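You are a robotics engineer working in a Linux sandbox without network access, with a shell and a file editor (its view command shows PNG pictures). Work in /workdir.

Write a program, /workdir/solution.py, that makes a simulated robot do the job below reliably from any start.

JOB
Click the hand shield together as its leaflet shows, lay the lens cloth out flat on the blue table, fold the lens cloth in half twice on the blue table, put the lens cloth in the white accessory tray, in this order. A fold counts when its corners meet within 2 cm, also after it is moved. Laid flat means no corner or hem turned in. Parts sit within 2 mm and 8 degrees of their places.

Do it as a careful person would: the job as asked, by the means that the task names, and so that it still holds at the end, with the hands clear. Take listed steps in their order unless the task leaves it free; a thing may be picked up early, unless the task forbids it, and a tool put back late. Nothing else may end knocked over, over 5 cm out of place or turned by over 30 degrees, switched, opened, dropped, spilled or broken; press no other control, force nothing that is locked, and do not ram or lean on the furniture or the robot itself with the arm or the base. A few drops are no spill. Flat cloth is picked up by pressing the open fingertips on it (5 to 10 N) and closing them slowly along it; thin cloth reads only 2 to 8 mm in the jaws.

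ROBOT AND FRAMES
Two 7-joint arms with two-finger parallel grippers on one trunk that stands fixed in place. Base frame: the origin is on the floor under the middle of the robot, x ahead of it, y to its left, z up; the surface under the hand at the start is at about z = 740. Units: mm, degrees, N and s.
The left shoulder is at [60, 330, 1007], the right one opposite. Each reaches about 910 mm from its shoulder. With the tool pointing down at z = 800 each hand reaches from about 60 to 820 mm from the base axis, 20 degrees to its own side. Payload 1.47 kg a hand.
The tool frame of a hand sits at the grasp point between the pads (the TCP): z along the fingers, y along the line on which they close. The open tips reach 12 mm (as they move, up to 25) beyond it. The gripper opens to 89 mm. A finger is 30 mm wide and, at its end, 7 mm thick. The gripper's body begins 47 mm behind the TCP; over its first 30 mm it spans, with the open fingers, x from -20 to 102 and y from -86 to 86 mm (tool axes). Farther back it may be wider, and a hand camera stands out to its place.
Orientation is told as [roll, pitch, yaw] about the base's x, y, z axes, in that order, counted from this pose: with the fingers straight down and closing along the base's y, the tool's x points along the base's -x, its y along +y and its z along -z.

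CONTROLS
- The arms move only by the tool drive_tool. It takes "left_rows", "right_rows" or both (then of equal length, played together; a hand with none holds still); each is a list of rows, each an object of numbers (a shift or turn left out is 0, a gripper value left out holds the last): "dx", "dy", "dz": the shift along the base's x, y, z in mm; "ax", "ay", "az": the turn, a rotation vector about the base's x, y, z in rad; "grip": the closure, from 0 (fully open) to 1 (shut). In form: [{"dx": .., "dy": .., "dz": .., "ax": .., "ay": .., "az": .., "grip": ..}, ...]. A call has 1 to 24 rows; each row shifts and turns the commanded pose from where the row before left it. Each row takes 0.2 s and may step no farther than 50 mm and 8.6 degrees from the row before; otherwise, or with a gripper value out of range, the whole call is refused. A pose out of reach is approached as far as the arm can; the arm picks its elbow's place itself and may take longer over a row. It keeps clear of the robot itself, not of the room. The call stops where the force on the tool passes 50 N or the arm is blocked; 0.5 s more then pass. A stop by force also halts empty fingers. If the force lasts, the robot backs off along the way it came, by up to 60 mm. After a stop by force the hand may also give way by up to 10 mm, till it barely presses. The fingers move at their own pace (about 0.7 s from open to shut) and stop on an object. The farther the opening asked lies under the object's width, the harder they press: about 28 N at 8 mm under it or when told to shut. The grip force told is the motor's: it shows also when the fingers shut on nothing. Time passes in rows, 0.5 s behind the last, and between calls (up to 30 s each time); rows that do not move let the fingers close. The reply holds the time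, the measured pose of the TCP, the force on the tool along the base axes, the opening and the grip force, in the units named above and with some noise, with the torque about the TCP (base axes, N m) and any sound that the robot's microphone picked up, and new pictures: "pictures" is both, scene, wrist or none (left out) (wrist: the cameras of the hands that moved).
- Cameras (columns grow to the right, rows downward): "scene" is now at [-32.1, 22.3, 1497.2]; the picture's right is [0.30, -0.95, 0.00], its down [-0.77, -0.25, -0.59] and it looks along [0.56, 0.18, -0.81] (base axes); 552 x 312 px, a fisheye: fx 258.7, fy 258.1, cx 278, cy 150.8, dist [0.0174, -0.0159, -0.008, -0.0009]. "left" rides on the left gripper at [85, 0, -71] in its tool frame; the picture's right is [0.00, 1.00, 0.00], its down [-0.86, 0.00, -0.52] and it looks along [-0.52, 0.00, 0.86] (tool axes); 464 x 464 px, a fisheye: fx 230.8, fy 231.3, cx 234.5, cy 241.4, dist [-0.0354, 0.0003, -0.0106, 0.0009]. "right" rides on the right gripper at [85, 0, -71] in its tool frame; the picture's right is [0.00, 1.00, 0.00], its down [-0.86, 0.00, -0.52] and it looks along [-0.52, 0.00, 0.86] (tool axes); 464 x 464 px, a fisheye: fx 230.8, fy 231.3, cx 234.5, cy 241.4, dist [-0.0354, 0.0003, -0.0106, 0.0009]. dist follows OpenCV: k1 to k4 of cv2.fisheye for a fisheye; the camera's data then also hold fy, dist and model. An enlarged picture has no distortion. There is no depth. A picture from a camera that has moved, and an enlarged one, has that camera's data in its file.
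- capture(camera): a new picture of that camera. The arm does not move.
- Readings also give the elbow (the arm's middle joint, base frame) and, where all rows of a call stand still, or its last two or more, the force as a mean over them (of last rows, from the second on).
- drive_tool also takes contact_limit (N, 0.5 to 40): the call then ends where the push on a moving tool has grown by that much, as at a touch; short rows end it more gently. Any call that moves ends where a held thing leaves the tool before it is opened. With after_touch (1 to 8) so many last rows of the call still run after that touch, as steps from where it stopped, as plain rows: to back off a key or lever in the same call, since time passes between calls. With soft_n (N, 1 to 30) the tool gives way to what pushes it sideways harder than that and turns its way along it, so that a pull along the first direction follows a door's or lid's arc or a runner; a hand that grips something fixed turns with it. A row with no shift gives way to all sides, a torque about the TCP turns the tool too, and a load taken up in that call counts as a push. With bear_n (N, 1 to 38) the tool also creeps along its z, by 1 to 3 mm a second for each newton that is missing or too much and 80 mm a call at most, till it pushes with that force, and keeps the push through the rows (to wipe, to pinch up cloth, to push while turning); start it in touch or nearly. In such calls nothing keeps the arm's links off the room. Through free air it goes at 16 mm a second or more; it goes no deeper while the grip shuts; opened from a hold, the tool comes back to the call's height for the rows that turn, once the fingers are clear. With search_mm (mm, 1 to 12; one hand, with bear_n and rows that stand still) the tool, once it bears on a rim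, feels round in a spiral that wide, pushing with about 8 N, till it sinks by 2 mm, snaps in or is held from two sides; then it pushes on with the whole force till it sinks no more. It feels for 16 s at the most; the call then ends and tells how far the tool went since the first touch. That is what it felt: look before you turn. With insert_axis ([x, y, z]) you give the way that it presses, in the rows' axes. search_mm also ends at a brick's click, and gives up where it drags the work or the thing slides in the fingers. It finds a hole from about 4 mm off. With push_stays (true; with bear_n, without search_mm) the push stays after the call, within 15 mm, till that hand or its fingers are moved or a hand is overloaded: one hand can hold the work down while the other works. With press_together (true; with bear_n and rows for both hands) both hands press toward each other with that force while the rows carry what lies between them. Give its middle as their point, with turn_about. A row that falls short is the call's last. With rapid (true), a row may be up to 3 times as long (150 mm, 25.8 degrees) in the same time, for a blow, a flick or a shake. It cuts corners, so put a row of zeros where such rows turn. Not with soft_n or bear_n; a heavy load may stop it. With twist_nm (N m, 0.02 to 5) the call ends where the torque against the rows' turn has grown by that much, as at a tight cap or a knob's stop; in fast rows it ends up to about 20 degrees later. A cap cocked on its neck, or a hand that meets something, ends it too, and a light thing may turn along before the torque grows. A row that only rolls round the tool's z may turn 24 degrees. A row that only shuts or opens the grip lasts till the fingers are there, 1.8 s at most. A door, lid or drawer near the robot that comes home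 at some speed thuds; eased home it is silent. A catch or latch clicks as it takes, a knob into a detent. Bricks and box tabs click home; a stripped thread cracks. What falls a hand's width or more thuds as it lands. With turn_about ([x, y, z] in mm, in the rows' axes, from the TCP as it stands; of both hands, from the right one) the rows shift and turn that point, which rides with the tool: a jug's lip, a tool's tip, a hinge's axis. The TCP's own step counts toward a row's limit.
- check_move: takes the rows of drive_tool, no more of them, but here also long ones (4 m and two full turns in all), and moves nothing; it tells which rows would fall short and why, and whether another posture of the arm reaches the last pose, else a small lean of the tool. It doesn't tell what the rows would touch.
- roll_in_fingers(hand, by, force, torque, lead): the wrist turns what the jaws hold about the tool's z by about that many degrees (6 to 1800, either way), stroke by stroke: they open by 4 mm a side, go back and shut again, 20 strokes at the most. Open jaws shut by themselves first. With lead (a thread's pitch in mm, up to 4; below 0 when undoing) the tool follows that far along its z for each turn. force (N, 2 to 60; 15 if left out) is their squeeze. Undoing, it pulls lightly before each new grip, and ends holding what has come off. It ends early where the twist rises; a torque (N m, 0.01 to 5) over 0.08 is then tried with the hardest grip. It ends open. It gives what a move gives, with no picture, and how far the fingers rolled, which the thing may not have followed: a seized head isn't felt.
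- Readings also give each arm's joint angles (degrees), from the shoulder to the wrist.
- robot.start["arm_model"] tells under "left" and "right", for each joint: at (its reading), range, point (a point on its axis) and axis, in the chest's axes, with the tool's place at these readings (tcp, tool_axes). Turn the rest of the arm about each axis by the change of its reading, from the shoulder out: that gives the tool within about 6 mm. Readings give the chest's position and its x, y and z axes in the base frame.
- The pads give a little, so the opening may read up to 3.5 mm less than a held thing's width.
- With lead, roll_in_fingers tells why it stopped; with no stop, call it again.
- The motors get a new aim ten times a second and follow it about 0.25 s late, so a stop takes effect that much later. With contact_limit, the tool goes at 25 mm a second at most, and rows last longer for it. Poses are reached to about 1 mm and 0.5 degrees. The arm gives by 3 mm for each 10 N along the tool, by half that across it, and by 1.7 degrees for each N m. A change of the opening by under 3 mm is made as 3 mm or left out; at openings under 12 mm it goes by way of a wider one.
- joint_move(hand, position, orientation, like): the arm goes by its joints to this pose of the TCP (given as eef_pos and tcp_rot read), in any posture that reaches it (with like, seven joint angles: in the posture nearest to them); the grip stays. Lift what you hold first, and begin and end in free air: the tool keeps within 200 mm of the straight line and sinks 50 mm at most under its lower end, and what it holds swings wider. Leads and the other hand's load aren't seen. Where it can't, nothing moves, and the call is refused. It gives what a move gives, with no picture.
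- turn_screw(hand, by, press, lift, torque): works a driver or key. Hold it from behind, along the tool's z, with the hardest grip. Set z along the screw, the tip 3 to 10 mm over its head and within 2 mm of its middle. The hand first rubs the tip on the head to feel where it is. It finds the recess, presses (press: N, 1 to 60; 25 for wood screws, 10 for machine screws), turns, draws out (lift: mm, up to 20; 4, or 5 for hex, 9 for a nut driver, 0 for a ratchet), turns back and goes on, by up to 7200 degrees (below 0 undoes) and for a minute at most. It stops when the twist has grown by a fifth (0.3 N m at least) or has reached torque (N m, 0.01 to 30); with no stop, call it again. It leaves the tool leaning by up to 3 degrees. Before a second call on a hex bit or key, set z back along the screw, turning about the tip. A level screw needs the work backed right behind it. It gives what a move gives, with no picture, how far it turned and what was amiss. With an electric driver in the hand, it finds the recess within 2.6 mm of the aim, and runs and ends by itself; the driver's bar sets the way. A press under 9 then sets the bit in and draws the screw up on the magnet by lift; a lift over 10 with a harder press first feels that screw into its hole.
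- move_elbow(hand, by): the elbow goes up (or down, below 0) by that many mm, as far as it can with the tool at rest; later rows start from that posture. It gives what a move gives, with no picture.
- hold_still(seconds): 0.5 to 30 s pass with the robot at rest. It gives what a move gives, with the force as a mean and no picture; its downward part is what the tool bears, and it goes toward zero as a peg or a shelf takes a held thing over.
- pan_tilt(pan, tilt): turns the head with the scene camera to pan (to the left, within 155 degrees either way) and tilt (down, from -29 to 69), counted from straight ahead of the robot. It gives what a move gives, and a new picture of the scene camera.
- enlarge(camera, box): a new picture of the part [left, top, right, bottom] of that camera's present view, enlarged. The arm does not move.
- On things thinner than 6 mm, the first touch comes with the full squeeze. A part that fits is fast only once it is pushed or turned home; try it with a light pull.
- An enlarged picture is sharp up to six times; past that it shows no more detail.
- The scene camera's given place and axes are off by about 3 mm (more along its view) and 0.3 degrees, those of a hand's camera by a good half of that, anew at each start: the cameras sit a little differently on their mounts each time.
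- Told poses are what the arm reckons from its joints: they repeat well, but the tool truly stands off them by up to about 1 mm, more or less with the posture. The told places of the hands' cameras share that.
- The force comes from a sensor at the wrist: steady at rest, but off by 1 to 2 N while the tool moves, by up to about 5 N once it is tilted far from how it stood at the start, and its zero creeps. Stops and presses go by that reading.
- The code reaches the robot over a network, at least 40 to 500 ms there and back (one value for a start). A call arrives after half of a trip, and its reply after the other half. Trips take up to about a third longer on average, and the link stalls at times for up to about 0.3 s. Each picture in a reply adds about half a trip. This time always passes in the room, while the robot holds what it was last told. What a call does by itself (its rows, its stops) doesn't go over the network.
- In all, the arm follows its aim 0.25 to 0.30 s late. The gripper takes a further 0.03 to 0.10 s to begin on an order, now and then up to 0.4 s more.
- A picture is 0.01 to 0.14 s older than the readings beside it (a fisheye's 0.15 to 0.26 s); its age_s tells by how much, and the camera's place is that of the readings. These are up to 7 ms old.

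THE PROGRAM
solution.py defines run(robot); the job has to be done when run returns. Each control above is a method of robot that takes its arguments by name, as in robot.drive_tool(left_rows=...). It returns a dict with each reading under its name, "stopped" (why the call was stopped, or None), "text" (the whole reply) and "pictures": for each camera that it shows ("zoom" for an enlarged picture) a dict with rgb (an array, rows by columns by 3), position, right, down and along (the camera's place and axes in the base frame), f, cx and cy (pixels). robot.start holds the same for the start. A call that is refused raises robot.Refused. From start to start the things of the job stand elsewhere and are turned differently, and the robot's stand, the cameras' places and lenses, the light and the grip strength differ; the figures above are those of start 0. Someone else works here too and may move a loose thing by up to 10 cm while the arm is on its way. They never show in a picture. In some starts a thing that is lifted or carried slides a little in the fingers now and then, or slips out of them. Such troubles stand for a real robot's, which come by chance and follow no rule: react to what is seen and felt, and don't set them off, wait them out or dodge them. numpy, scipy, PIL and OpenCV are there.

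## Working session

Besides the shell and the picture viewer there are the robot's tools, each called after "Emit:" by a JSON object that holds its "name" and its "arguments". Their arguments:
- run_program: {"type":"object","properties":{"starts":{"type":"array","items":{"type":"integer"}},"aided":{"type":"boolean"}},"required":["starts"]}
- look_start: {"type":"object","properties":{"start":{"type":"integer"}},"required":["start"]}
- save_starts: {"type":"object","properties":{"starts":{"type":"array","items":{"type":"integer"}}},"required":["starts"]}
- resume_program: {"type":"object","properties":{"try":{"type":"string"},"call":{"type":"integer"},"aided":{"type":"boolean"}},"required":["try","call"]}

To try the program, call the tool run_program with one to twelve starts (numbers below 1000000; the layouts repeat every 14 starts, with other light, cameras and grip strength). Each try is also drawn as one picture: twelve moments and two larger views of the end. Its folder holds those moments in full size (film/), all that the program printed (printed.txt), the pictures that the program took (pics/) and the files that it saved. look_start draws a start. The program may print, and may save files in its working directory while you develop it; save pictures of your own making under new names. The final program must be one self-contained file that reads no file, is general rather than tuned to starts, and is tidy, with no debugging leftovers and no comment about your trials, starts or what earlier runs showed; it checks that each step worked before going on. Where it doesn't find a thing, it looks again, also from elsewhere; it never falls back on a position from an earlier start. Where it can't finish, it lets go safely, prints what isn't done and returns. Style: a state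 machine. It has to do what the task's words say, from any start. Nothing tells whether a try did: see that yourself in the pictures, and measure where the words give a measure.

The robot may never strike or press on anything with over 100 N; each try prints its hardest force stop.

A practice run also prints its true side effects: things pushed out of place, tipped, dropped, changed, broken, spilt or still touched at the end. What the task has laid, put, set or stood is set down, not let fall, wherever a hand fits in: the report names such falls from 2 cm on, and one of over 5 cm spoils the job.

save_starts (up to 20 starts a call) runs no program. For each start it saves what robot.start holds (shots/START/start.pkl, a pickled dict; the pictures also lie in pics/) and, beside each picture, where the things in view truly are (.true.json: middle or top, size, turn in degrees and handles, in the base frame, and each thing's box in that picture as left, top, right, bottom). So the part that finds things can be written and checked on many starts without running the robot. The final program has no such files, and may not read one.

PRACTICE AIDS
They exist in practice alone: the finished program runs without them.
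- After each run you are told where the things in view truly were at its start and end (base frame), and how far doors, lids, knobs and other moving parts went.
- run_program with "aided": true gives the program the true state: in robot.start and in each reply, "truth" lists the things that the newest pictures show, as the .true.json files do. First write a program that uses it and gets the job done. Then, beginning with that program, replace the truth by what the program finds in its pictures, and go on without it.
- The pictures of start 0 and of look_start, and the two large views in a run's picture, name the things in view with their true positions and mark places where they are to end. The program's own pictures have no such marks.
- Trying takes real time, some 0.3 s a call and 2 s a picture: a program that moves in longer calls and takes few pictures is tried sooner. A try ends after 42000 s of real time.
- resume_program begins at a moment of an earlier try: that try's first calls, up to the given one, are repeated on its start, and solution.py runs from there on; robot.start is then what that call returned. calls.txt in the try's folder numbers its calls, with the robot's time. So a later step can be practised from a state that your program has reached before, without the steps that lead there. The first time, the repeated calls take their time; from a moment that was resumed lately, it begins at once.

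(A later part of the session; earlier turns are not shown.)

```bash
cd /workdir/runs; for k in 103 104 105 106 107; do echo "=== $k"; grep -v '^t[0-9]' 038_start$k/log.txt | grep -v "  pic\|  fit\|locate\|JUDGE\|FREE_\|PREPARE\|MAKE_ROOM\|RETURN_T\|WITHDRAW" | cut -c1-190 | sed 's/ cloth / /; s/ pairs.*| / /; s/  */ /g'; done
```

```text
=== 103
zone [369.50592865 169.86734795]
combing True
 shape t40 area 0.20
== SPREAD_CLOTH t40
 pinch 44 l[174 92]=2.4
 ct trail [[-26,71,-36],[-41,52,-17],[136,59,7],[226,125,23]] top 71 open 0.27 178 264 all 279
 pinch 45 r[77 93]=2.8
 ct comb [[176,19,14],[263,5,48],[256,204,15],[300,272,7]] top 66 open 0.28 201 281 all 281
 shape t94 area 0.36 rect [[165,38],[275,259],[379,207],[269,-14]] size [116. 246. -27.] misfit [37. 27. 34.]
!! the is still doubled
 shape t107 area 0.37 rect [[185,15],[215,261],[350,244],[320,-2]] size [136. 248. -7.] misfit [55. 46. 34.]
== SPREAD_CLOTH t107
 pinch 44 l[215 95]=2.4
 ct trail [[128,97,38],[24,57,1],[-40,49,-77],[27,80,7]] top 72 open 0.32 101 107 all 209
 pinch 45 r[56 40]=2.0
 ct comb [[232,225,49],[96,155,1],[271,28,32],[254,114,26]] top 61 open 0.35 218 115 all 218
 shape t164 area 0.40
 pinch 45 l[139 156]=2.0
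 stretch 216 210
 ct comb [[29,246,1],[258,244,71],[266,33,38],[81,62,1]] top 71 open 0.64 213 191 all 320
 shape t202 area 0.80 rect [[65,16],[35,251],[319,288],[349,52]] size [286. 237. 7.] misfit [14. 12. 31.]
== LAY_BACK t202
 pinch 45 r[103 48]=3.6 l[ 64 226]=2.0
 stretch 176 170
 ct comb [[210,221,52],[11,233,1],[15,79,2],[205,-1,22]] top 60 open 0.60 154 224 all 304
 shape t250 area 0.50 rect [[-27,25],[-3,250],[184,231],[161,5]] size [189. 226. -6.] misfit [15. 6. 10.]
== SPREAD_CLOTH t250
 pinch 44 l[ 88 214]=2.0
 ct trail [[35,86,6],[213,119,1],[-29,65,-16],[-38,0,-57]] top 74 open 0.31 248 129 all 283
 pinch 45 r[176 97]=2.0
 ct comb [[134,156,1],[289,272,1],[113,88,1],[268,-23,42]] top 63 open 0.39 254 227 all 298
 shape t322 area 0.44 rect [[117,89],[225,280],[387,188],[280,-2]] size [186. 219. -29.] misfit [62. 49. 32.]
!! the is still doubled
 shape t332 area 0.46 rect [[130,32],[160,261],[338,238],[308,9]] size [179. 232. -7.] misfit [63. 44. 36.]
== SPREAD_CLOTH t332
 pinch 44 l[167 145]=2.0
 ct trail [[171,91,73],[18,73,26],[127,90,54],[18,-26,18]] top 76 open 0.26 113 200 all 200
 pinch 45 r[211 91]=2.8
 ct comb [[265,216,61],[103,170,28],[224,204,37],[280,13,28]] top 69 open 0.32 126 206 all 236
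 shape t396 area 0.38 rect [[134,176],[239,295],[410,145],[306,26]] size [228. 159. -41.] misfit [74. 59. 32.]
 pinch 45 l[148 182]=2.4
 stretch 262 262
 ct comb [[144,183,1],[264,296,77],[259,166,1],[275,17,25]] top 77 open 0.38 150 212 all 284
 shape t434 area 0.46 rect [[291,49],[155,209],[305,337],[442,177]] size [197. 210. 40.] misfit [68. 48. 23.]
== SPREAD_CLOTH t434
 pinch 44 l[228 235]=2.4
 ct trail [[124,85,36],[61,93,35],[85,88,1],[-8,77,22]] top 83 open 0.23 41 132 all 132
!! no corner trails within reach
 shape t473 area 0.27 rect [[88,54],[166,194],[308,114],[229,-26]] size [162. 160. -29.] misfit [54. 46. 27.]
== SPREAD_CLOTH t473
 pinch 44 l[121 63]=10.4
 ct trail [[162,97,5],[-21,2,17],[44,51,12],[165,105,79]] top 81 open 0.26 81 74 all 221
 pinch 45 r[218 62]=2.0
 ct comb [[231,106,1],[277,23,39],[132,216,5],[260,270,68]] top 70 open 0.34 243 179 all 249
 shape t538 area 0.41 rect [[281,26],[141,196],[278,309],[418,139]] size [178. 221. 39.] misfit [86. 64. 34.]
 pinch 45 l[172 204]=2.8
 stretch 240 234
 ct comb [[86,76,6],[275,28,37],[269,275,71],[89,312,6]] top 71 open 0.67 249 236 all 340
=== 104
zone [319.75587482 323.26586231]
combing False
 shape t30 area 0.15 rect [[101,89],[143,257],[214,239],[172,71]] size [ 73. 173. -14.] misfit [21. 20. 23.]
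== SPREAD_CLOTH t30
 pinch 44 l[126 92]=3.7
 ct trail [[-32,94,-20],[-49,64,-18],[116,73,21],[208,92,73]] top 75 open 0.25 169 257 all 274
 pinch 45 r[83 79]=3.7
 ct comb [[286,55,30],[287,40,23],[243,198,1],[301,238,61]] top 83 open 0.16 165 186 all 202
 shape t82 area 0.22 rect [[271,37],[242,260],[324,271],[353,48]] size [ 82. 225. 7.] misfit [30. 19. 34.]
!! the is still doubled
 shape t93 area 0.25 rect [[260,19],[241,262],[323,268],[342,25]] size [ 82. 243. 4.] misfit [29. 21. 33.]
== SPREAD_CLOTH t93
 pinch 44 l[286 43]=4.4
 ct trail [[163,88,54],[180,67,41],[49,134,1],[8,62,30]] top 90 open 0.20 152 158 all 172
!! no corner trails within reach
 shape t127 area 0.24 rect [[93,74],[101,169],[320,150],[312,55]] size [220. 95. -5.] misfit [18. 10. 17.]
== SPREAD_CLOTH t127
 pinch 44 l[121 130]=3.1
 ct trail [[-13,-24,0],[113,90,0],[168,106,21],[99,76,34]] top 71 open 0.32 61 153 all 223
 pinch 45 r[213 55]=0.0
 pinch 50 r[225 59]=2.0
 ct comb [[279,16,38],[103,195,2],[263,255,18],[177,241,15]] top 61 open 0.36 171 248 all 253
 shape t188 area 0.41 rect [[112,104],[163,302],[335,258],[284,60]] size [178. 204. -14.] misfit [57. 42. 49.]
 pinch 45 l[135 177]=2.4
 stretch 210 204
 ct comb [[277,17,38],[256,246,36],[77,316,1],[60,22,3]] top 59 open 0.77 195 219 all 361
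 shape t224 area 0.84 rect [[50,32],[72,311],[334,291],[312,12]] size [263. 280. -4.] misfit [31. 17. 9.]
== SLIDE_CLOTH t224
 rub [ 94. 223.] [-43. 7.] 4
 shape t232 area 0.86 rect [[20,36],[28,317],[292,310],[284,28]] size [264. 282. -2.] misfit [22. 12. 8.]
== LAY_BACK t232
 pinch 45 r[59 52]=2.0 l[ 57 287]=2.4
 stretch 229 223
 shape t265 area 0.71 rect [[-16,17],[-12,307],[197,304],[193,15]] size [209. 289. -1.] misfit [6. 3. 5.]
== SLIDE_CLOTH t265
 rub [167. 172.] [120. 21.] 1
 shape t274 area 1.00 rect [[20,28],[12,316],[309,325],[317,36]] size [297. 288. 2.] misfit [7. 3. 5.]
== FOLD_ONCE t274
 pinch 50 r[163 56]=2.0 l[156 299]=2.4
 ct hang [[-11,78,-58],[-16,358,-44],[-22,370,-41],[-15,77,-62]] top 82 open 0.16 13 5 all 293
 shape t308 area 0.49 rect [[15,13],[-2,158],[290,193],[307,47]] size [294. 146. 7.] misfit [9. 9. 5.]
== FOLD_AGAIN t315
 hems [144.5 172.7] 2.0
 rub [147. 149.] [ 1. -5.] 0
 hems [144.7 171.1] 2.0
 rub [147. 148.] [ 1. -5.] 0
 hems [144.8 169.8] 2.0
 rub [148. 146.] [ 1. -5.] 0
 hems [145. 168.4] 2.0
 pinch 48 r[157 69]=2.0 l[147 151]=9.9
 ct hang [[-44,13,-110],[14,39,12],[-11,139,-56],[-26,151,-44]] top 87 open 0.16 123 154 all 154
 shape t371 area 0.32 rect [[14,-11],[14,155],[195,155],[195,-11]] size [181. 166. 0.] misfit [45. 46. 27.]
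!! the quarters do not lie on each other
 shape t373 area 0.32 rect [[13,-11],[14,156],[195,155],[193,-12]] size [180. 167. -0.] misfit [45. 46. 28.]
== SPREAD_CLOTH t373
 pinch 44 l[66 43]=10.5
 ct trail [[96,55,53],[107,71,2],[86,62,1],[116,46,22]] top 76 open 0.18 22 37 all 54
!! no corner trails within reach
 shape t406 area 0.19 rect [[219,21],[119,74],[194,216],[295,162]] size [161. 114. 62.] misfit [44. 38. 28.]
== SPREAD_CLOTH t406
 pinch 44 l[155 85]=2.7
 ct trail [[189,158,13],[159,102,7],[197,104,26],[39,44,1]] top 99 open 0.22 42 188 all 188
!! no corner trails within reach
 shape t437 area 0.28 rect [[194,-37],[126,64],[295,178],[363,77]] size [204. 122. 34.] misfit [49. 35. 19.]
== SPREAD_CLOTH t437
 pinch 44 l[148 61]=2.0
 ct trail [[-14,54,27],[-39,71,-91],[3,106,2],[157,74,52]] top 66 open 0.38 107 173 all 242
 pinch 45 r[103 94]=2.0
 ct comb [[279,63,9],[280,50,49],[112,187,32],[250,251,47]] top 63 open 0.37 217 193 all 217
 shape t494 area 0.40 rect [[274,24],[131,184],[266,304],[409,145]] size [181. 214. 42.] misfit [86. 66. 33.]
 pinch 45 l[155 186]=2.4
 stretch 209 203
 ct comb [[75,52,7],[282,53,43],[268,248,62],[112,294,1]] top 63 open 0.67 196 244 all 297
=== 105
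zone [368.54052763 120.41371823]
combing True
 shape t37 area 0.17
== SPREAD_CLOTH t37
 pinch 44 l[190 61]=2.8
 ct trail [[-28,123,-20],[-36,10,-1],[135,64,15],[212,92,76]] top 86 open 0.33 180 260 all 272
 pinch 45 r[143 74]=3.2
 ct comb [[151,66,28],[279,13,48],[239,214,16],[306,249,65]] top 75 open 0.32 207 242 all 242
 shape t95 area 0.43 rect [[152,81],[280,289],[409,209],[281,2]] size [152. 244. -32.] misfit [62. 50. 34.]
!! the is still doubled
 shape t106 area 0.45 rect [[135,85],[271,296],[404,210],[268,0]] size [158. 251. -33.] misfit [58. 45. 33.]
== SPREAD_CLOTH t106
 pinch 44 l[201 143]=2.0
 ct trail [[110,91,41],[-29,44,6],[-58,150,-56],[43,79,3]] top 83 open 0.35 126 77 all 202
 pinch 45 r[ 45 162]=2.0
 ct comb [[216,234,39],[163,91,13],[272,35,44],[211,143,19]] top 72 open 0.29 126 93 all 206
 shape t162 area 0.32
!! the is still doubled
 shape t172 area 0.31
== SPREAD_CLOTH t172
 pinch 44 l[240 153]=2.8
 ct trail [[41,48,1],[133,65,35],[73,12,1],[178,90,70]] top 81 open 0.23 86 159 all 159
!! no corner trails within reach
 shape t202 area 0.25 rect [[167,-24],[95,110],[230,183],[302,49]] size [153. 152. 28.] misfit [28. 19. 14.]
== SPREAD_CLOTH t202
 pinch 44 l[169 45]=2.0
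 ct trail [[80,81,1],[46,87,1],[159,89,63],[112,101,28]] top 80 open 0.18 128 46 all 128
!! no corner trails within reach
 shape t233 area 0.21 rect [[140,19],[132,124],[311,138],[319,33]] size [180. 106. 5.] misfit [31. 19. 15.]
== SPREAD_CLOTH t233
 pinch 44 l[150 96]=9.5
 ct trail [[-25,87,9],[158,97,77],[31,53,2],[-45,34,-78]] top 87 open 0.42 153 103 all 263
 pinch 45 r[113 71]=2.0
 ct comb [[84,156,1],[251,269,65],[230,74,1],[284,42,42]] top 74 open 0.39 206 233 all 233
 shape t282 area 0.48
 pinch 45 l[126 164]=2.5
 stretch 236 230
 ct comb [[253,261,55],[87,325,4],[82,34,1],[283,46,42]] top 61 open 0.75 291 217 all 343
 shape t321 area 0.82 rect [[81,37],[88,328],[329,322],[322,31]] size [240. 291. -1.] misfit [18. 4. 10.]
== LAY_BACK t321
 pinch 45 r[115 59]=2.0 l[115 297]=2.5
 stretch 238 232
 ct comb [[-13,287,0],[213,288,67],[224,21,42],[23,14,13]] top 67 open 0.81 268 275 all 358
 shape t364 area 0.65 rect [[-2,22],[-19,307],[180,319],[197,34]] size [199. 286. 3.] misfit [25. 20. 9.]
== SLIDE_CLOTH t364
 rub [159. 181.] [127. 4.] -3
 shape t376 area 0.91 rect [[22,36],[16,299],[309,307],[316,43]] size [294. 264. 1.] misfit [22. 11. 25.]
== TURN_CLOTH t376
 pinch 45 r[44 68]=2.0 l[287 54]=1.5
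 stretch 241 235
 ct comb [[40,308,7],[37,14,1],[273,14,39],[277,290,40]] top 60 open 0.81 239 239 all 376
 shape t417 area 0.90 rect [[36,17],[37,306],[304,306],[303,17]] size [267. 289. -0.] misfit [18. 4. 4.]
== LAY_BACK t417
 pinch 45 r[68 43]=1.5 l[ 68 275]=2.5
 stretch 232 226
 ct comb [[215,295,74],[216,18,30],[-6,45,2],[48,322,18]] top 74 open 0.76 225 178 all 347
 shape t460 area 0.62 rect [[-10,20],[-10,310],[173,310],[173,20]] size [183. 290. -0.] misfit [16. 9. 14.]
== SLIDE_CLOTH t460
 rub [144. 172.] [142. 16.] 0
 shape t471 area 0.92 rect [[40,39],[42,328],[319,325],[316,37]] size [277. 288. -1.] misfit [26. 9. 8.]
== TURN_CLOTH t471
 pinch 45 r[69 69]=2.5 l[287 50]=3.2
 stretch 215 209
 ct comb [[26,4,6],[273,21,27],[285,250,42],[40,265,8]] top 63 open 0.78 229 261 all 359
=== 106
zone [370.4114145 170.92153109]
combing False
 shape t35 area 0.24 rect [[161,-17],[156,202],[245,204],[250,-15]] size [ 89. 219. 1.] misfit [25. 15. 23.]
== SPREAD_CLOTH t35
 pinch 44 l[188 43]=3.3
 ct trail [[8,102,32],[-24,-1,-8],[114,31,1],[209,79,58]] top 81 open 0.32 141 203 all 255
 pinch 45 r[137 66]=2.0
 ct comb [[99,170,25],[276,12,59],[196,177,1],[303,225,47]] top 70 open 0.38 192 212 all 239
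 shape t90 area 0.47 rect [[109,143],[236,309],[404,180],[277,14]] size [212. 209. -37.] misfit [66. 62. 32.]
 pinch 45 l[133 167]=2.4
 stretch 228 222
 ct comb [[276,263,70],[276,14,58],[70,12,4],[78,306,1]] top 70 open 0.77 212 214 all 357
 shape t124 area 0.84 rect [[64,16],[72,304],[319,297],[311,9]] size [247. 288. -2.] misfit [14. 6. 19.]
== SLIDE_CLOTH t124
 rub [ 97. 213.] [-47. 21.] 2
 shape t133 area 0.84 rect [[22,35],[26,322],[276,318],[271,31]] size [250. 288. -1.] misfit [15. 6. 12.]
== LAY_BACK t133
 pinch 45 r[56 60]=2.0 l[ 59 294]=2.0
 stretch 230 224
 shape t168 area 0.72 rect [[-20,12],[-12,305],[195,299],[187,6]] size [207. 293. -2.] misfit [6. 3. 9.]
== SLIDE_CLOTH t168
 rub [163. 169.] [123. 29.] 2
 shape t179 area 1.01 rect [[23,20],[8,311],[304,327],[320,36]] size [297. 292. 3.] misfit [4. 3. 4.]
== FOLD_ONCE t179
 pinch 50 r[165 54]=2.0 l[152 297]=2.0
 ct hang [[-19,372,-45],[-2,80,-74],[-19,70,-43],[-12,360,-47]] top 86 open 0.16 36 14 all 302
 shape t216 area 0.54 rect [[10,22],[-1,176],[299,197],[310,43]] size [300. 154. 4.] misfit [11. 8. 8.]
== FOLD_AGAIN t222
 hems [149.5 184.4] 19.8
 rub [152. 144.] [-1. 13.] 0
 hems [148.7 196. ] 19.6
 rub [151. 156.] [-1. 13.] 0
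 hems [147.9 207.1] 19.8
 rub [151. 167.] [-1. 13.] 0
 hems [147. 219.7] 19.8
 pinch 48 r[157 70]=0.0 l[148 202]=2.9
!! the fingers have not caught the cloth
 shape t270 area 0.29 rect [[127,107],[170,260],[322,219],[280,65]] size [158. 159. -15.] misfit [20. 7. 14.]
== SPREAD_CLOTH t270
 pinch 44 l[158 135]=2.0
 ct trail [[-30,121,-57],[61,57,25],[135,125,14],[-25,75,-15]] top 73 open 0.37 101 62 all 179
 pinch 45 r[ 70 142]=1.5
 ct comb [[273,32,30],[249,112,1],[230,269,2],[82,149,10]] top 63 open 0.46 158 224 all 242
 shape t320 area 0.53 rect [[88,123],[221,318],[395,199],[262,5]] size [210. 235. -34.] misfit [77. 63. 33.]
 pinch 45 l[121 148]=2.0
 stretch 212 206
 ct comb [[270,34,40],[106,-28,14],[31,252,4],[260,249,70]] top 70 open 0.70 290 217 all 325
 shape t357 area 0.86 rect [[67,-16],[27,245],[304,288],[344,26]] size [280. 265. 9.] misfit [19. 19. 22.]
== SLIDE_CLOTH t357
 rub [ 81. 203.] [-13. 48.] -9
 shape t369 area 0.90 rect [[29,27],[22,297],[310,305],[316,34]] size [288. 271. 1.] misfit [22. 14. 16.]
== LAY_BACK t369
 pinch 45 r[77 45]=0.0 l[ 53 275]=2.0
 pinch 50 r[76 54]=2.0
 stretch 224 218
 shape t417 area 0.68 rect [[-30,15],[-6,306],[198,290],[174,-2]] size [204. 293. -5.] misfit [17. 14. 9.]
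== SLIDE_CLOTH t417
 rub [159. 162.] [128. 36.] 5
 shape t428 area 0.99 rect [[29,14],[2,300],[297,328],[324,42]] size [296. 287. 5.] misfit [24. 12. 6.]
== TURN_CLOTH t428
 pinch 45 r[56 47]=0.0 l[289 51]=2.0
 pinch 50 r[91 50]=2.0
 stretch 208 202
 ct comb [[306,243,52],[289,-5,24],[35,-15,19],[32,277,1]] top 62 open 0.81 254 280 all 382
 shape t481 area 0.96 rect [[26,-22],[30,274],[309,270],[305,-26]] size [279. 296. -1.] misfit [ 8. 11. 13.]
== SLIDE_CLOTH t481
 rub [161. 222.] [-7. 60.] 1
=== 107
zone [319.83557249 320.06345457]
combing True
 shape t35 area 0.19 rect [[174,77],[179,271],[264,269],[259,75]] size [ 86. 194. -1.] misfit [33. 23. 24.]
== SPREAD_CLOTH t35
 pinch 44 l[185 98]=4.0
 ct trail [[-21,49,0],[4,20,1],[168,92,60],[205,121,1]] top 90 open 0.25 188 237 all 237
 pinch 45 r[56 65]=2.3
 ct comb [[286,28,33],[283,9,32],[263,218,49],[289,242,1]] top 80 open 0.21 210 216 all 235
 shape t83 area 0.27 rect [[208,67],[299,274],[404,228],[312,21]] size [115. 226. -24.] misfit [61. 45. 31.]
!! the is still doubled
 shape t92 area 0.28
== SPREAD_CLOTH t92
 pinch 44 l[256 43]=2.9
 ct trail [[130,34,7],[246,66,27],[9,89,1],[-23,90,-19]] top 77 open 0.26 239 164 all 273
 pinch 45 r[ 98 100]=2.0
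 ct comb [[200,222,1],[344,201,16],[119,148,1],[281,49,24]] top 66 open 0.37 231 192 all 231
 shape t143 area 0.41 rect [[122,103],[237,272],[385,171],[270,2]] size [179. 204. -34.] misfit [39. 43. 28.]
 pinch 45 l[160 137]=2.3
 stretch 179 173
 ct comb [[92,46,3],[76,245,1],[258,227,59],[295,53,30]] top 63 open 0.61 191 204 all 292
 shape t172 area 0.66 rect [[90,5],[72,243],[309,260],[327,22]] size [237. 238. 4.] misfit [13. 5. 12.]
== SLIDE_CLOTH t172
 rub [108. 153.] [-57. 29.] -4
 shape t181 area 0.66 rect [[29,32],[38,268],[275,259],[266,22]] size [237. 237. -2.] misfit [13. 4. 9.]
== LAY_BACK t181
!! the is not in view
 shape t196 area 0.66 rect [[28,32],[37,268],[275,258],[266,22]] size [238. 236. -2.] misfit [12. 4. 9.]
== TURN_CLOTH t196
 pinch 45 r[64 50]=0.0 l[246 44]=10.1
 pinch 50 r[77 53]=2.0
 stretch 197 191
 ct comb [[280,32,21],[107,3,1],[100,173,2],[266,205,69]] top 94 open 0.50 170 180 all 265
 shape t245 area 0.60 rect [[96,7],[90,233],[313,239],[319,13]] size [223. 226. 2.] misfit [10. 9. 21.]
== SLIDE_CLOTH t245
 rub [121. 149.] [-70. 29.] -2
 shape t255 area 0.65 rect [[31,28],[24,257],[263,265],[271,35]] size [240. 230. 2.] misfit [16. 11. 13.]
== LAY_BACK t255
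 pinch 45 r[62 53]=2.0 l[ 48 233]=2.0
 stretch 192 186
 ct comb [[14,-9,6],[222,24,21],[230,207,53],[-20,208,5]] top 66 open 0.67 185 219 all 309
 shape t300 area 0.65 rect [[-11,19],[-12,281],[199,281],[200,19]] size [211. 262. 0.] misfit [10. 8. 17.]
== SLIDE_CLOTH t300
 rub [171. 162.] [116. 17.] 0
 shape t311 area 0.88 rect [[16,32],[10,283],[305,290],[311,39]] size [295. 251. 1.] misfit [ 8. 5. 23.]
== TURN_CLOTH t311
 pinch 45 r[43 63]=0.0 l[288 50]=2.3
 pinch 50 r[57 62]=1.6
 stretch 237 231
 ct comb [[294,278,71],[291,25,23],[55,40,2],[35,259,10]] top 71 open 0.74 237 266 all 347
 shape t364 area 0.82 rect [[46,11],[29,268],[296,286],[314,30]] size [268. 257. 4.] misfit [ 8. 6. 21.]
== SLIDE_CLOTH t364
 rub [ 61. 207.] [-11. 24.] -4
 shape t372 area 0.87 rect [[25,29],[23,291],[309,293],[310,31]] size [285. 262. 0.] misfit [7. 6. 7.]
== LAY_BACK t372
 pinch 45 r[60 50]=2.3 l[ 50 261]=2.0
 stretch 210 204
 ct comb [[-8,246,1],[28,26,22],[235,55,36],[230,253,64]] top 64 open 0.70 209 246 all 311
 shape t419 area 0.64 rect [[-12,30],[-12,292],[197,292],[197,30]] size [209. 262. -0.] misfit [6. 2. 5.]
== SLIDE_CLOTH t419
 rub [168. 165.] [118. 6.] 0
 shape t430 area 0.90 rect [[17,38],[17,296],[313,296],[313,38]] size [296. 258. 0.] misfit [7. 4. 7.]
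== SPREAD_CLOTH t430
 pinch 44 l[115 266]=2.0
 ct trail [[105,154,25],[-10,93,-56],[-30,38,11],[135,81,17]] top 76 open 0.39 88 79 all 178
 pinch 45 r[ 69 113]=2.0
 ct comb [[173,270,1],[283,42,31],[273,55,4],[238,211,13]] top 65 open 0.30 31 88 all 254
 shape t484 area 0.34 rect [[261,13],[179,257],[295,296],[377,52]] size [123. 258. 18.] misfit [60. 61. 32.]
!! the is still doubled
```

```bash
cd /workdir/runs; for k in 108 109 110 111; do echo "=== $k"; grep -v '^t[0-9]' 038_start$k/log.txt | grep -v "  pic\|locate\|JUDGE\|FREE_\|PREPARE\|MAKE_ROOM\|RETURN_T\|WITHDRAW" | cut -c1-190 | sed 's/ cloth / /; s/  */ /g'| awk -v k=$k 'k==109 || !/ fit /'; done
```

```text
=== 108
zone [316.73672785 319.97923688]
combing False
 shape t32 area 0.26 rect [[120,121],[149,305],[259,287],[230,103]] size [111. 186. -9.] misfit [22. 13. 37.]
== SPREAD_CLOTH t32
 pinch 44 l[152 146]=2.5
 ct trail [[-37,88,-11],[-11,41,-91],[66,63,2],[193,90,58]] top 74 open 0.37 pairs 96 141 | 122 240 all 257
 pinch 45 r[48 66]=2.0
 ct comb [[82,150,27],[289,40,25],[157,217,0],[287,268,46]] top 63 open 0.40 pairs 234 147 | 222 237 all 237
 shape t84 area 0.46
 pinch 45 l[123 158]=2.5
 stretch 226 220
 ct comb [[252,273,59],[280,42,26],[63,26,1],[89,314,13]] top 61 open 0.78 pairs 235 289 | 219 174 all 332
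 shape t126 area 0.86 rect [[63,28],[70,319],[323,312],[315,21]] size [252. 291. -1.] misfit [14. 2. 4.]
== LAY_BACK t126
 pinch 45 r[95 49]=2.0 l[101 288]=2.0
 stretch 245 239
 shape t166 area 0.71 rect [[-12,27],[-8,320],[200,317],[196,23]] size [208. 294. -1.] misfit [4. 3. 2.]
== SLIDE_CLOTH t166
 rub [170. 177.] [117. 12.] 1
 shape t176 area 1.01 rect [[19,33],[16,324],[312,328],[315,37]] size [296. 291. 1.] misfit [7. 4. 5.]
== FOLD_ONCE t176
 pinch 50 r[162 60]=2.0 l[159 304]=2.5
 ct hang [[-12,370,-38],[-3,78,-45],[-5,68,-48],[-21,361,-49]] top 85 open 0.18 pairs 292 293 | 10 16 all 302
 shape t209 area 0.50 rect [[11,11],[-4,155],[294,185],[309,41]] size [300. 145. 6.] misfit [10. 6. 7.]
== FOLD_AGAIN t216
 hems [145.5 169.7] 6.2
 pinch 48 r[156 69]=3.1 l[147 152]=2.5
 ct hang [[-14,147,-62],[-16,153,-58],[-20,154,-51],[-6,141,-50]] top 89 open 0.11 pairs 7 19 | 8 15 all 19
 shape t255 area 0.27 rect [[42,8],[47,158],[198,153],[193,3]] size [151. 150. -2.] misfit [13. 5. 10.]
== STOW_CLOTH t258
 pinch 46 l[165 33]=10.4
 ct stow [[219,471,5],[211,459,5],[203,446,5],[207,470,5]] top 40 open 0.23 pairs 14 24 | 15 12 all 29
!! the does not lie folded in the tray
 shape t290 area 0.26 rect [[61,440],[49,582],[204,595],[216,453]] size [156. 142. 5.] misfit [11. 6. 10.]
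== SPREAD_CLOTH t290
 pinch 44 l[ 78 479]=2.5
 ct trail [[147,-16,22],[198,41,12],[230,22,14],[119,-4,18]] top 79 open 0.27 pairs 77 114 | 37 30 all 114
!! no corner trails within reach
 shape t330 area 0.32 rect [[198,-28],[117,107],[266,196],[347,61]] size [174. 156. 31.] misfit [19. 11. 22.]
== SPREAD_CLOTH t330
 pinch 44 l[217 131]=2.8
 ct trail [[101,73,1],[95,53,1],[134,29,8],[130,50,2]] top 91 open 0.18 pairs 20 22 | 46 37 all 55
!! no corner trails within reach
 shape t359 area 0.23 rect [[151,53],[225,177],[345,105],[271,-19]] size [139. 144. -31.] misfit [19. 14. 17.]
== SPREAD_CLOTH t359
 pinch 44 l[195 76]=8.7
 ct trail [[182,86,66],[-39,-2,-39],[-29,73,-51],[180,35,47]] top 69 open 0.26 pairs 260 233 | 76 54 all 260
 pinch 45 r[129 73]=2.5
 ct comb [[276,251,54],[279,18,41],[81,114,2],[307,203,30]] top 60 open 0.38 pairs 233 244 | 223 61 all 244
 shape t416 area 0.42
 pinch 45 l[124 114]=2.5
 stretch 213 207
 ct comb [[88,6,9],[280,19,42],[263,247,72],[96,295,1]] top 72 open 0.72 pairs 195 187 | 230 289 all 334
 shape t453 area 0.80 rect [[85,2],[81,287],[325,291],[329,5]] size [244. 285. 1.] misfit [15. 10. 7.]
== SLIDE_CLOTH t453
 rub [111. 193.] [-60. 34.] -1
 shape t462 area 0.80 rect [[22,36],[27,320],[270,316],[266,32]] size [244. 284. -1.] misfit [16. 11. 8.]
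== LAY_BACK t462
 pinch 45 r[55 60]=1.7 l[ 64 296]=1.7
 stretch 247 241
=== 109
 fit red shell [604.3 9.2 753. ] yaw -0.0 moved [-4.65 0.88 0. ] [ 0. 0. -0.] share 0.99
 fit red shell [611.8 9.2 753. ] yaw 180.0 moved [-2.92 -0.88 0. ] [ 0. 0. -0.] share 0.91
 fit window holder [649.5 9.2 753. ] yaw 90.0 moved [0.02 0.8 0. ] [0. 0. 0.] share 0.72
 fit grip socket [551. 9.2 753. ] yaw -0.0 moved [ 0.78 -0.04 0. ] [0. 0. 0.] share 0.88
 fit window holder [557.6 9.2 753. ] yaw -90.0 moved [ 0.03 -8.28 0. ] [0. 0. 0.] share 0.01
 fit grip socket [653.4 4.2 753. ] yaw 180.0 moved [12.42 5.03 0. ] [0. 0. 0.] share 0.21
zone [371.26915565 123.22956109]
 fit white tray [595. 521.4 740. ] yaw -13.1 moved [ 7.03 -1.03 0. ] [0. 0. 0.3] share 0.51
 fit white tray [595.5 523.9 740. ] yaw -13.1 moved [-3.63 2.78 0. ] [0. 0. 0.2] share 0.51
 fit white tray [595. 520.9 740. ] yaw -13.1 moved [-1.04 -3.69 0. ] [0. 0. 0.] share 0.50
!! the tray is not in sight
 fit white tray [594.8 521.2 740. ] yaw -13.2 moved [ 6.44 -0.91 0. ] [0. 0. 0.3] share 0.50
 fit white tray [595.5 523.7 740. ] yaw -13.1 moved [-3.64 3.01 0. ] [0. 0. 0.1] share 0.50
 fit white tray [595.2 520.6 740. ] yaw -13.1 moved [5.4 3. 0. ] [0. 0. 0.9] share 0.50
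!! the tray is not in sight
 fit white tray [595.2 521.3 740. ] yaw -13.1 moved [ 6.73 -0.17 0. ] [0. 0. 0.9] share 0.51
 fit white tray [595.6 523.9 740. ] yaw -13.1 moved [-3.79 3.07 0. ] [0. 0. 0.2] share 0.51
 fit white tray [594.8 520.9 740. ] yaw -13.1 moved [3.69 2.5 0. ] [0. 0. 0.3] share 0.50
!! the tray is not in sight
=== 110
zone [370.03335516 171.54342324]
combing False
 shape t38 area 0.21 rect [[248,44],[187,207],[293,247],[354,83]] size [113. 174. 20.] misfit [44. 43. 33.]
== SPREAD_CLOTH t38
 pinch 44 l[228 186]=2.8
 ct trail [[128,114,1],[229,145,1],[135,61,2],[181,2,19]] top 90 open 0.18 pairs 105 76 | 126 125 all 151
!! no corner trails within reach
 shape t77 area 0.23 rect [[168,137],[290,246],[380,144],[258,36]] size [136. 163. -48.] misfit [35. 33. 24.]
== SPREAD_CLOTH t77
 pinch 44 l[245 80]=3.6
 ct trail [[17,113,1],[-20,52,-1],[156,95,56],[210,62,79]] top 83 open 0.25 pairs 71 67 | 189 214 all 243
!! no corner trails within reach
 shape t111 area 0.30 rect [[62,39],[55,135],[331,155],[338,59]] size [277. 97. 4.] misfit [34. 25. 12.]
== SPREAD_CLOTH t111
 pinch 44 l[138 112]=2.4
 ct trail [[137,27,1],[121,70,31],[79,55,1],[47,98,24]] top 78 open 0.16 pairs 54 58 | 53 116 all 116
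!! no corner trails within reach
 shape t142 area 0.20 rect [[144,13],[120,117],[293,157],[317,53]] size [178. 106. 13.] misfit [44. 33. 18.]
== SPREAD_CLOTH t142
 pinch 44 l[149 90]=4.8
 ct trail [[61,51,1],[14,69,33],[194,89,53],[166,100,49]] top 74 open 0.19 pairs 59 30 | 182 125 all 182
!! no corner trails within reach
 shape t177 area 0.21 rect [[97,27],[90,104],[326,123],[332,46]] size [236. 77. 5.] misfit [21. 9. 15.]
== SPREAD_CLOTH t177
 pinch 44 l[114 57]=2.4
 ct trail [[96,214,1],[169,111,62],[31,41,5],[-36,5,-31]] top 71 open 0.37 pairs 140 84 | 164 249 all 249
 pinch 45 r[203 75]=3.6
 ct comb [[146,173,14],[268,289,49],[137,181,16],[266,23,39]] top 62 open 0.34 pairs 171 205 | 172 193 all 266
 shape t244 area 0.39
 pinch 45 l[171 166]=3.6
 stretch 182 176
 ct comb [[271,216,61],[178,223,1],[261,216,59],[266,24,39]] top 68 open 0.26 pairs 110 193 | 101 193 all 220
 shape t280 area 0.31 rect [[278,47],[167,216],[285,294],[396,125]] size [141. 202. 33.] misfit [44. 34. 36.]
== SPREAD_CLOTH t280
 pinch 44 l[188 218]=2.0
 ct trail [[21,195,2],[163,97,37],[48,58,1],[-15,46,-88]] top 80 open 0.31 pairs 176 109 | 126 177 all 223
 pinch 45 r[96 69]=2.0
 ct comb [[168,128,1],[256,279,24],[138,214,5],[278,33,38]] top 68 open 0.33 pairs 176 231 | 136 149 all 247
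 shape t335 area 0.42 rect [[163,52],[179,305],[342,294],[326,42]] size [163. 253. -4.] misfit [71. 60. 35.]
 pinch 45 l[183 191]=2.4
 stretch 210 204
 ct comb [[54,32,3],[79,265,11],[244,247,69],[279,33,36]] top 73 open 0.73 pairs 234 219 | 175 227 all 307
 shape t371 area 0.79 rect [[51,34],[78,295],[336,268],[310,8]] size [260. 262. -6.] misfit [23. 8. 8.]
== SLIDE_CLOTH t371
 rub [ 98. 216.] [-48. 6.] 6
 shape t380 area 0.79 rect [[21,36],[23,297],[283,295],[281,33]] size [260. 262. -1.] misfit [23. 8. 9.]
== LAY_BACK t380
 pinch 45 r[53 62]=2.4 l[ 55 269]=2.8
 stretch 207 201
 shape t416 area 0.63 rect [[-18,27],[-10,286],[199,280],[191,20]] size [209. 260. -2.] misfit [5. 7. 5.]
== SLIDE_CLOTH t416
 rub [166. 158.] [120. 15.] 2
 shape t426 area 0.90 rect [[20,30],[13,291],[310,298],[317,37]] size [297. 261. 1.] misfit [7. 8. 7.]
== TURN_CLOTH t426
 pinch 45 r[50 59]=2.8 l[287 51]=3.2
 stretch 230 224
 ct comb [[281,8,53],[74,19,20],[40,291,1],[294,272,58]] top 60 open 0.76 pairs 209 261 | 274 264 all 375
 shape t470 area 0.85 rect [[44,12],[36,287],[303,295],[310,19]] size [267. 276. 2.] misfit [20. 19. 23.]
== SLIDE_CLOTH t470
 rub [ 83. 238.] [-15. 23.] -2
 shape t480 area 0.87 rect [[33,22],[29,306],[293,310],[296,25]] size [263. 284. 1.] misfit [21. 14. 25.]
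== LAY_BACK t480
 pinch 45 r[69 43]=2.8 l[ 60 280]=2.4
 stretch 234 228
=== 111
zone [372.28368422 172.26967913]
combing True
 shape t33 area 0.17
== SPREAD_CLOTH t33
 pinch 44 l[146 50]=3.2
 ct trail [[-38,95,-29],[-33,52,-44],[123,59,9],[180,91,79]] top 79 open 0.30 pairs 45 95 | 164 243 all 249
 pinch 45 r[88 73]=1.9
 ct comb [[84,149,39],[272,28,31],[226,184,4],[273,236,67]] top 67 open 0.33 pairs 223 94 | 164 209 all 223
 shape t83 area 0.43
 pinch 45 l[131 155]=3.2
 stretch 224 218
 ct comb [[259,261,62],[270,30,34],[61,1,1],[37,287,1]] top 70 open 0.83 pairs 232 287 | 213 231 all 348
 shape t116 area 0.95 rect [[52,5],[42,296],[330,307],[341,16]] size [288. 291. 2.] misfit [34. 21. 9.]
== SLIDE_CLOTH t116
 rub [ 83. 248.] [-22. 29.] -2
 shape t124 area 0.96 rect [[24,31],[22,325],[311,327],[313,33]] size [289. 294. 0.] misfit [36. 24. 7.]
== LAY_BACK t124
 pinch 45 r[65 53]=1.9 l[ 47 291]=2.4
 stretch 232 226
 ct comb [[-1,257,16],[43,-23,11],[234,28,29],[220,297,58]] top 63 open 0.79 pairs 283 270 | 198 228 all 368
 shape t168 area 0.63 rect [[-19,20],[-17,311],[164,309],[162,19]] size [181. 291. -0.] misfit [ 8. 8. 22.]
== SLIDE_CLOTH t168
 rub [134. 171.] [152. 17.] 0
 shape t179 area 0.91 rect [[47,40],[48,326],[317,326],[316,39]] size [268. 287. -0.] misfit [12. 9. 16.]
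== TURN_CLOTH t179
 pinch 45 r[75 68]=2.7 l[309 53]=1.9
 stretch 216 210
 ct comb [[38,214,7],[261,269,42],[266,6,39],[48,1,1]] top 71 open 0.68 pairs 232 221 | 263 213 all 344
 shape t219 area 0.75 rect [[47,7],[37,249],[300,260],[310,18]] size [263. 242. 2.] misfit [12. 7. 12.]
== SLIDE_CLOTH t219
 rub [ 93. 201.] [-17. 27.] -2
 shape t227 area 0.77 rect [[23,31],[27,279],[287,275],[283,27]] size [260. 248. -1.] misfit [ 3. 6. 17.]
== LAY_BACK t227
 pinch 45 r[50 62]=2.4 l[ 52 251]=2.7
 stretch 180 174
 ct comb [[225,231,36],[44,304,1],[-2,39,6],[218,20,41]] top 74 open 0.71 pairs 198 223 | 269 211 all 335
 shape t268 area 0.57 rect [[-17,17],[-22,250],[189,255],[195,21]] size [211. 234. 1.] misfit [13. 10. 11.]
== SLIDE_CLOTH t268
 rub [163. 149.] [123. 15.] -1
 shape t278 area 0.79 rect [[17,37],[21,268],[315,263],[311,31]] size [294. 232. -1.] misfit [26. 10. 13.]
== TURN_CLOTH t278
 pinch 45 r[49 60]=2.4 l[284 50]=2.4
 stretch 226 220
 ct comb [[24,18,1],[41,310,1],[293,270,53],[279,14,35]] top 67 open 0.85 pairs 292 257 | 260 257 all 381
 shape t320 area 0.96 rect [[18,22],[28,307],[319,298],[310,12]] size [291. 286. -2.] misfit [12. 9. 13.]
== LAY_BACK t320
 pinch 45 r[74 43]=1.9 l[ 68 277]=1.9
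 stretch 240 234
 ct comb [[206,19,51],[225,301,68],[-2,242,9],[62,35,11]] top 68 open 0.67 pairs 283 216 | 241 150 all 317
 shape t361 area 0.61 rect [[-18,41],[-18,306],[179,306],[179,41]] size [197. 265. -0.] misfit [ 9. 12. 14.]
== SLIDE_CLOTH t361
 rub [150. 171.] [136. -5.] 0
 shape t373 area 0.98 rect [[14,27],[30,313],[325,296],[309,10]] size [296. 286. -3.] misfit [19. 5. 4.]
== SLIDE_CLOTH t373
 rub [211. 251.] [-5. 20.] 3
 shape t382 area 0.99 rect [[25,30],[27,323],[316,321],[314,28]] size [289. 293. -0.] misfit [16. 5. 6.]
== SPREAD_CLOTH t382
 pinch 44 l[ 41 121]=1.9
 ct trail [[121,63,25],[60,93,10],[-58,88,-26],[-3,4,14]] top 73 open 0.28 pairs 69 108 | 123 137 all 187
 pinch 45 r[76 81]=1.9
 ct comb [[231,254,1],[254,120,47],[257,28,17],[247,29,13]] top 60 open 0.23 pairs 143 10 | 96 225 all 228
 shape t430 area 0.29 rect [[240,20],[219,270],[317,278],[338,28]] size [ 98. 251. 5.] misfit [18. 19. 22.]
!! the is still doubled
 shape t440 area 0.30 rect [[241,9],[210,260],[313,273],[344,22]] size [104. 252. 7.] misfit [40. 25. 23.]
== SPREAD_CLOTH t440
 pinch 44 l[240 230]=2.7
 ct trail [[165,91,62],[-4,113,1],[-23,18,-49],[17,185,1]] top 69 open 0.37 pairs 181 178 | 109 185 all 230
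 pinch 45 r[197 87]=2.4
 ct comb [[260,274,50],[111,172,7],[258,26,60],[160,114,2]] top 73 open 0.45 pairs 185 143 | 213 194 all 248
 shape t504 area 0.53
 pinch 45 l[152 165]=1.9
 stretch 224 218
 ct comb [[61,190,1],[259,258,71],[248,15,3],[222,180,1]] top 71 open 0.47 pairs 220 167 | 252 161 all 256
```

```bash
cd /workdir/runs; for k in 100 101 102 104 106 108; do echo "=== $k"; awk '/== FOLD_ONCE/{p=1} /== (FREE|RETURN)/{p=0} p' 038_start$k/log.txt | grep "pic\|==\|pinch" | cut -c1-150 | sed 's/ cloth / /; s/  */ /g'; done
```

```text
=== 100
== FOLD_ONCE t400
 pinch 50 r[161 57]=1.9 l[154 301]=1.6
 pic 040_survey [[-10,158,6],[280,192,16],[294,185,5],[-2,160,1]] top 21 open 0.50 pairs 292 297 | 19 9 all 305
 pic 041_corner_shot [[-10,158,6],[280,192,16],[294,185,5],[-2,160,1]] top 21 open 0.50 pairs 292 297 | 19 9 all 305
 pic 042_corner_shot [[-10,158,6],[280,192,16],[294,185,5],[-2,160,1]] top 21 open 0.50 pairs 292 297 | 19 9 all 305
== FOLD_AGAIN t444
 pic 043_bare_lower_hem [[-10,158,6],[280,192,16],[294,185,5],[-2,160,1]] top 21 open 0.50 pairs 292 297 | 19 9 all 305
 pic 044_bare_lower_hem [[-9,158,6],[278,191,16],[293,185,5],[0,160,1]] top 16 open 0.50 pairs 289 294 | 19 10 all 303
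 pic 045_bare_lower_hem [[-7,156,6],[277,187,16],[293,182,6],[1,158,1]] top 16 open 0.50 pairs 285 293 | 19 9 all 301
 pic 046_bare_lower_hem [[-7,154,6],[276,186,16],[293,181,6],[1,155,1]] top 16 open 0.50 pairs 284 293 | 20 9 all 301
 pinch 48 r[156 72]=1.6 l[145 151]=10.9
 pic 047_find [[50,163,6],[70,170,1],[36,42,5],[11,-38,5]] top 46 open 0.31 pairs 21 83 | 132 204 all 216
 pic 048_find [[50,163,6],[70,170,1],[36,42,5],[11,-38,5]] top 46 open 0.31 pairs 21 83 | 132 204 all 216
 pic 049_find [[50,163,6],[70,170,1],[36,42,5],[11,-38,5]] top 46 open 0.31 pairs 21 83 | 132 204 all 216
 pic 050_survey [[50,163,6],[70,170,1],[36,42,5],[11,-38,5]] top 46 open 0.31 pairs 21 83 | 132 204 all 216
=== 101
== FOLD_ONCE t231
 pinch 50 r[161 59]=2.4 l[162 306]=2.4
 pic 022_survey [[311,161,5],[16,150,2],[-2,145,8],[289,188,1]] top 24 open 0.48 pairs 295 294 | 19 35 all 313
 pic 023_corner_shot [[311,161,5],[16,150,2],[-2,145,8],[289,188,1]] top 24 open 0.48 pairs 295 294 | 19 35 all 313
 pic 024_corner_shot [[311,161,5],[16,150,2],[-2,145,8],[289,188,1]] top 24 open 0.48 pairs 295 294 | 19 35 all 313
== FOLD_AGAIN t273
 pic 025_bare_lower_hem [[311,161,5],[16,150,2],[-2,145,8],[289,188,1]] top 24 open 0.48 pairs 295 294 | 19 35 all 313
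 pic 026_bare_lower_hem [[311,160,5],[17,148,2],[-1,143,8],[289,186,1]] top 24 open 0.48 pairs 294 293 | 19 34 all 312
 pic 027_bare_lower_hem [[311,159,5],[18,147,2],[0,142,8],[289,185,1]] top 24 open 0.48 pairs 293 292 | 19 34 all 311
 pic 028_bare_lower_hem [[310,159,5],[18,146,2],[0,141,8],[288,184,1]] top 25 open 0.48 pairs 292 291 | 19 33 all 310
 pinch 48 r[163 69]=1.6 l[154 148]=10.8
 pic 029_find [[-14,-59,1],[-12,27,6],[52,163,5],[69,155,1]] top 31 open 0.35 pairs 86 19 | 150 229 all 231
 pic 030_survey [[-14,-59,1],[-12,27,6],[52,163,5],[69,155,1]] top 31 open 0.35 pairs 86 19 | 150 229 all 231
== FOLD_ONCE t482
 pinch 50 r[159 63]=2.4 l[159 306]=1.9
 pic 047_survey [[-10,138,1],[272,200,1],[296,187,4],[0,161,1]] top 16 open 0.51 pairs 288 297 | 27 25 all 309
 pic 048_corner_shot [[-10,138,1],[272,200,1],[296,187,4],[0,161,1]] top 16 open 0.51 pairs 288 297 | 27 25 all 309
 pic 049_corner_shot [[-10,138,1],[272,200,1],[296,187,4],[0,161,1]] top 16 open 0.51 pairs 288 297 | 27 25 all 309
== FOLD_AGAIN t524
 pic 050_bare_lower_hem [[-10,138,1],[272,200,1],[296,187,4],[0,161,1]] top 16 open 0.51 pairs 288 297 | 27 25 all 309
 pinch 48 r[154 71]=1.9 l[144 161]=2.4
 pic 051_find [[49,161,4],[51,166,1],[30,152,5],[58,170,5]] top 27 open 0.26 pairs 6 33 | 25 12 all 33
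 pic 052_survey [[49,161,4],[51,166,1],[30,152,5],[58,170,5]] top 27 open 0.26 pairs 6 33 | 25 12 all 33
 pic 053_corner_shot [[49,161,4],[51,166,1],[30,152,5],[58,170,5]] top 27 open 0.26 pairs 6 33 | 25 12 all 33
== STOW_CLOTH t565
 pinch 46 l[158 40]=3.2
 pic 054_find [[210,448,9],[214,442,5],[233,458,8],[203,438,9]] top 35 open 0.26 pairs 8 36 | 25 12 all 36
=== 102
== FOLD_ONCE t219
 pinch 50 r[168 47]=2.0 l[170 290]=2.0
 pic 025_survey [[300,166,2],[287,199,7],[-4,159,1],[11,142,11]] top 18 open 0.53 pairs 35 24 | 293 290 all 304
 pic 026_corner_shot [[300,166,2],[287,199,7],[-4,159,1],[11,142,11]] top 18 open 0.53 pairs 35 24 | 293 290 all 304
 pic 027_corner_shot [[300,166,2],[287,199,7],[-4,159,1],[11,142,11]] top 18 open 0.53 pairs 35 24 | 293 290 all 304
== FOLD_AGAIN t261
 pic 028_bare_lower_hem [[300,166,2],[287,199,7],[-4,159,1],[11,142,11]] top 18 open 0.53 pairs 35 24 | 293 290 all 304
 pic 029_bare_lower_hem [[299,166,1],[286,199,6],[-3,159,1],[11,142,11]] top 18 open 0.52 pairs 35 24 | 291 289 all 302
 pic 030_bare_lower_hem [[299,166,1],[285,199,6],[-3,159,1],[11,142,11]] top 18 open 0.52 pairs 36 24 | 290 289 all 302
 pic 031_bare_lower_hem [[298,174,2],[287,207,5],[-4,168,1],[11,152,11]] top 18 open 0.52 pairs 34 24 | 293 287 all 302
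 pinch 48 r[156 69]=2.8 l[145 177]=2.8
 pic 032_find [[60,147,1],[58,174,1],[54,178,1],[69,164,15]] top 24 open 0.28 pairs 27 24 | 5 23 all 31
 pic 033_survey [[60,147,1],[58,174,1],[54,178,1],[69,164,15]] top 24 open 0.28 pairs 27 24 | 5 23 all 31
 pic 034_corner_shot [[60,147,1],[58,174,1],[54,178,1],[69,164,15]] top 24 open 0.28 pairs 27 24 | 5 23 all 31
== STOW_CLOTH t322
 pinch 46 l[172 46]=3.5
 pic 035_find [[207,460,5],[217,438,5],[217,440,6],[190,447,16]] top 32 open 0.26 pairs 24 29 | 2 24 all 30
=== 104
== FOLD_ONCE t274
 pinch 50 r[163 56]=2.0 l[156 299]=2.4
 pic 032_survey [[0,157,4],[288,183,5],[295,185,4],[2,163,8]] top 24 open 0.48 pairs 289 293 | 7 7 all 296
 pic 033_corner_shot [[0,157,4],[288,183,5],[295,185,4],[2,163,8]] top 24 open 0.48 pairs 289 293 | 7 7 all 296
 pic 034_corner_shot [[0,157,4],[288,183,5],[295,185,4],[2,163,8]] top 24 open 0.48 pairs 289 293 | 7 7 all 296
== FOLD_AGAIN t315
 pic 035_bare_lower_hem [[0,157,4],[288,183,5],[295,185,4],[2,163,8]] top 24 open 0.48 pairs 289 293 | 7 7 all 296
 pic 036_bare_lower_hem [[2,158,4],[288,183,5],[295,185,4],[3,163,8]] top 24 open 0.48 pairs 287 292 | 7 6 all 294
 pic 037_bare_lower_hem [[3,157,4],[288,183,4],[294,185,4],[4,163,8]] top 24 open 0.48 pairs 286 290 | 6 7 all 292
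 pic 038_bare_lower_hem [[3,156,4],[287,182,4],[294,184,4],[5,161,8]] top 24 open 0.48 pairs 285 289 | 7 6 all 292
 pinch 48 r[157 69]=2.0 l[147 151]=9.9
 pic 039_find [[-14,42,0],[55,10,2],[58,152,7],[67,164,4]] top 38 open 0.30 pairs 76 15 | 142 146 all 154
 pic 040_survey [[-14,42,0],[55,10,2],[58,152,7],[67,164,4]] top 38 open 0.30 pairs 76 15 | 142 146 all 154
=== 106
== FOLD_ONCE t179
 pinch 50 r[165 54]=2.0 l[152 297]=2.0
 pic 021_survey [[301,185,11],[6,177,1],[2,146,4],[288,186,4]] top 15 open 0.52 pairs 295 288 | 31 14 all 301
 pic 022_corner_shot [[301,185,11],[6,177,1],[2,146,4],[288,186,4]] top 15 open 0.52 pairs 295 288 | 31 14 all 301
 pic 023_corner_shot [[301,185,11],[6,177,1],[2,146,4],[288,186,4]] top 15 open 0.52 pairs 295 288 | 31 14 all 301
== FOLD_AGAIN t222
 pic 024_bare_lower_hem [[301,185,11],[6,177,1],[2,146,4],[288,186,4]] top 15 open 0.52 pairs 295 288 | 31 14 all 301
 pic 025_bare_lower_hem [[302,188,11],[7,192,1],[2,162,4],[289,190,4]] top 15 open 0.52 pairs 295 288 | 30 14 all 301
 pic 026_bare_lower_hem [[302,194,10],[7,207,1],[1,177,4],[289,197,4]] top 15 open 0.52 pairs 295 288 | 30 14 all 301
 pic 027_bare_lower_hem [[302,204,10],[7,223,1],[0,193,4],[288,206,4]] top 15 open 0.52 pairs 295 288 | 30 15 all 302
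 pinch 48 r[157 70]=0.0 l[148 202]=2.9
=== 108
== FOLD_ONCE t176
 pinch 50 r[162 60]=2.0 l[159 304]=2.5
 pic 017_survey [[294,183,6],[1,147,1],[-4,142,1],[287,183,13]] top 25 open 0.49 pairs 295 294 | 7 9 all 300
 pic 018_corner_shot [[294,183,6],[1,147,1],[-4,142,1],[287,183,13]] top 25 open 0.49 pairs 295 294 | 7 9 all 300
 pic 019_corner_shot [[294,183,6],[1,147,1],[-4,142,1],[287,183,13]] top 25 open 0.49 pairs 295 294 | 7 9 all 300
== FOLD_AGAIN t216
 pic 020_bare_lower_hem [[294,183,6],[1,147,1],[-4,142,1],[287,183,13]] top 25 open 0.49 pairs 295 294 | 7 9 all 300
 pinch 48 r[156 69]=3.1 l[147 152]=2.5
 pic 021_find [[47,146,1],[47,153,1],[50,155,3],[59,143,1]] top 31 open 0.26 pairs 7 15 | 4 12 all 15
 pic 022_survey [[47,146,1],[47,153,1],[50,155,3],[59,143,1]] top 31 open 0.26 pairs 7 15 | 4 12 all 15
 pic 023_corner_shot [[47,146,1],[47,153,1],[50,155,3],[59,143,1]] top 31 open 0.26 pairs 7 15 | 4 12 all 15
== STOW_CLOTH t258
 pinch 46 l[165 33]=10.4
 pic 024_find [[219,471,5],[211,459,5],[203,446,5],[207,470,5]] top 40 open 0.23 pairs 14 24 | 15 12 all 29
```

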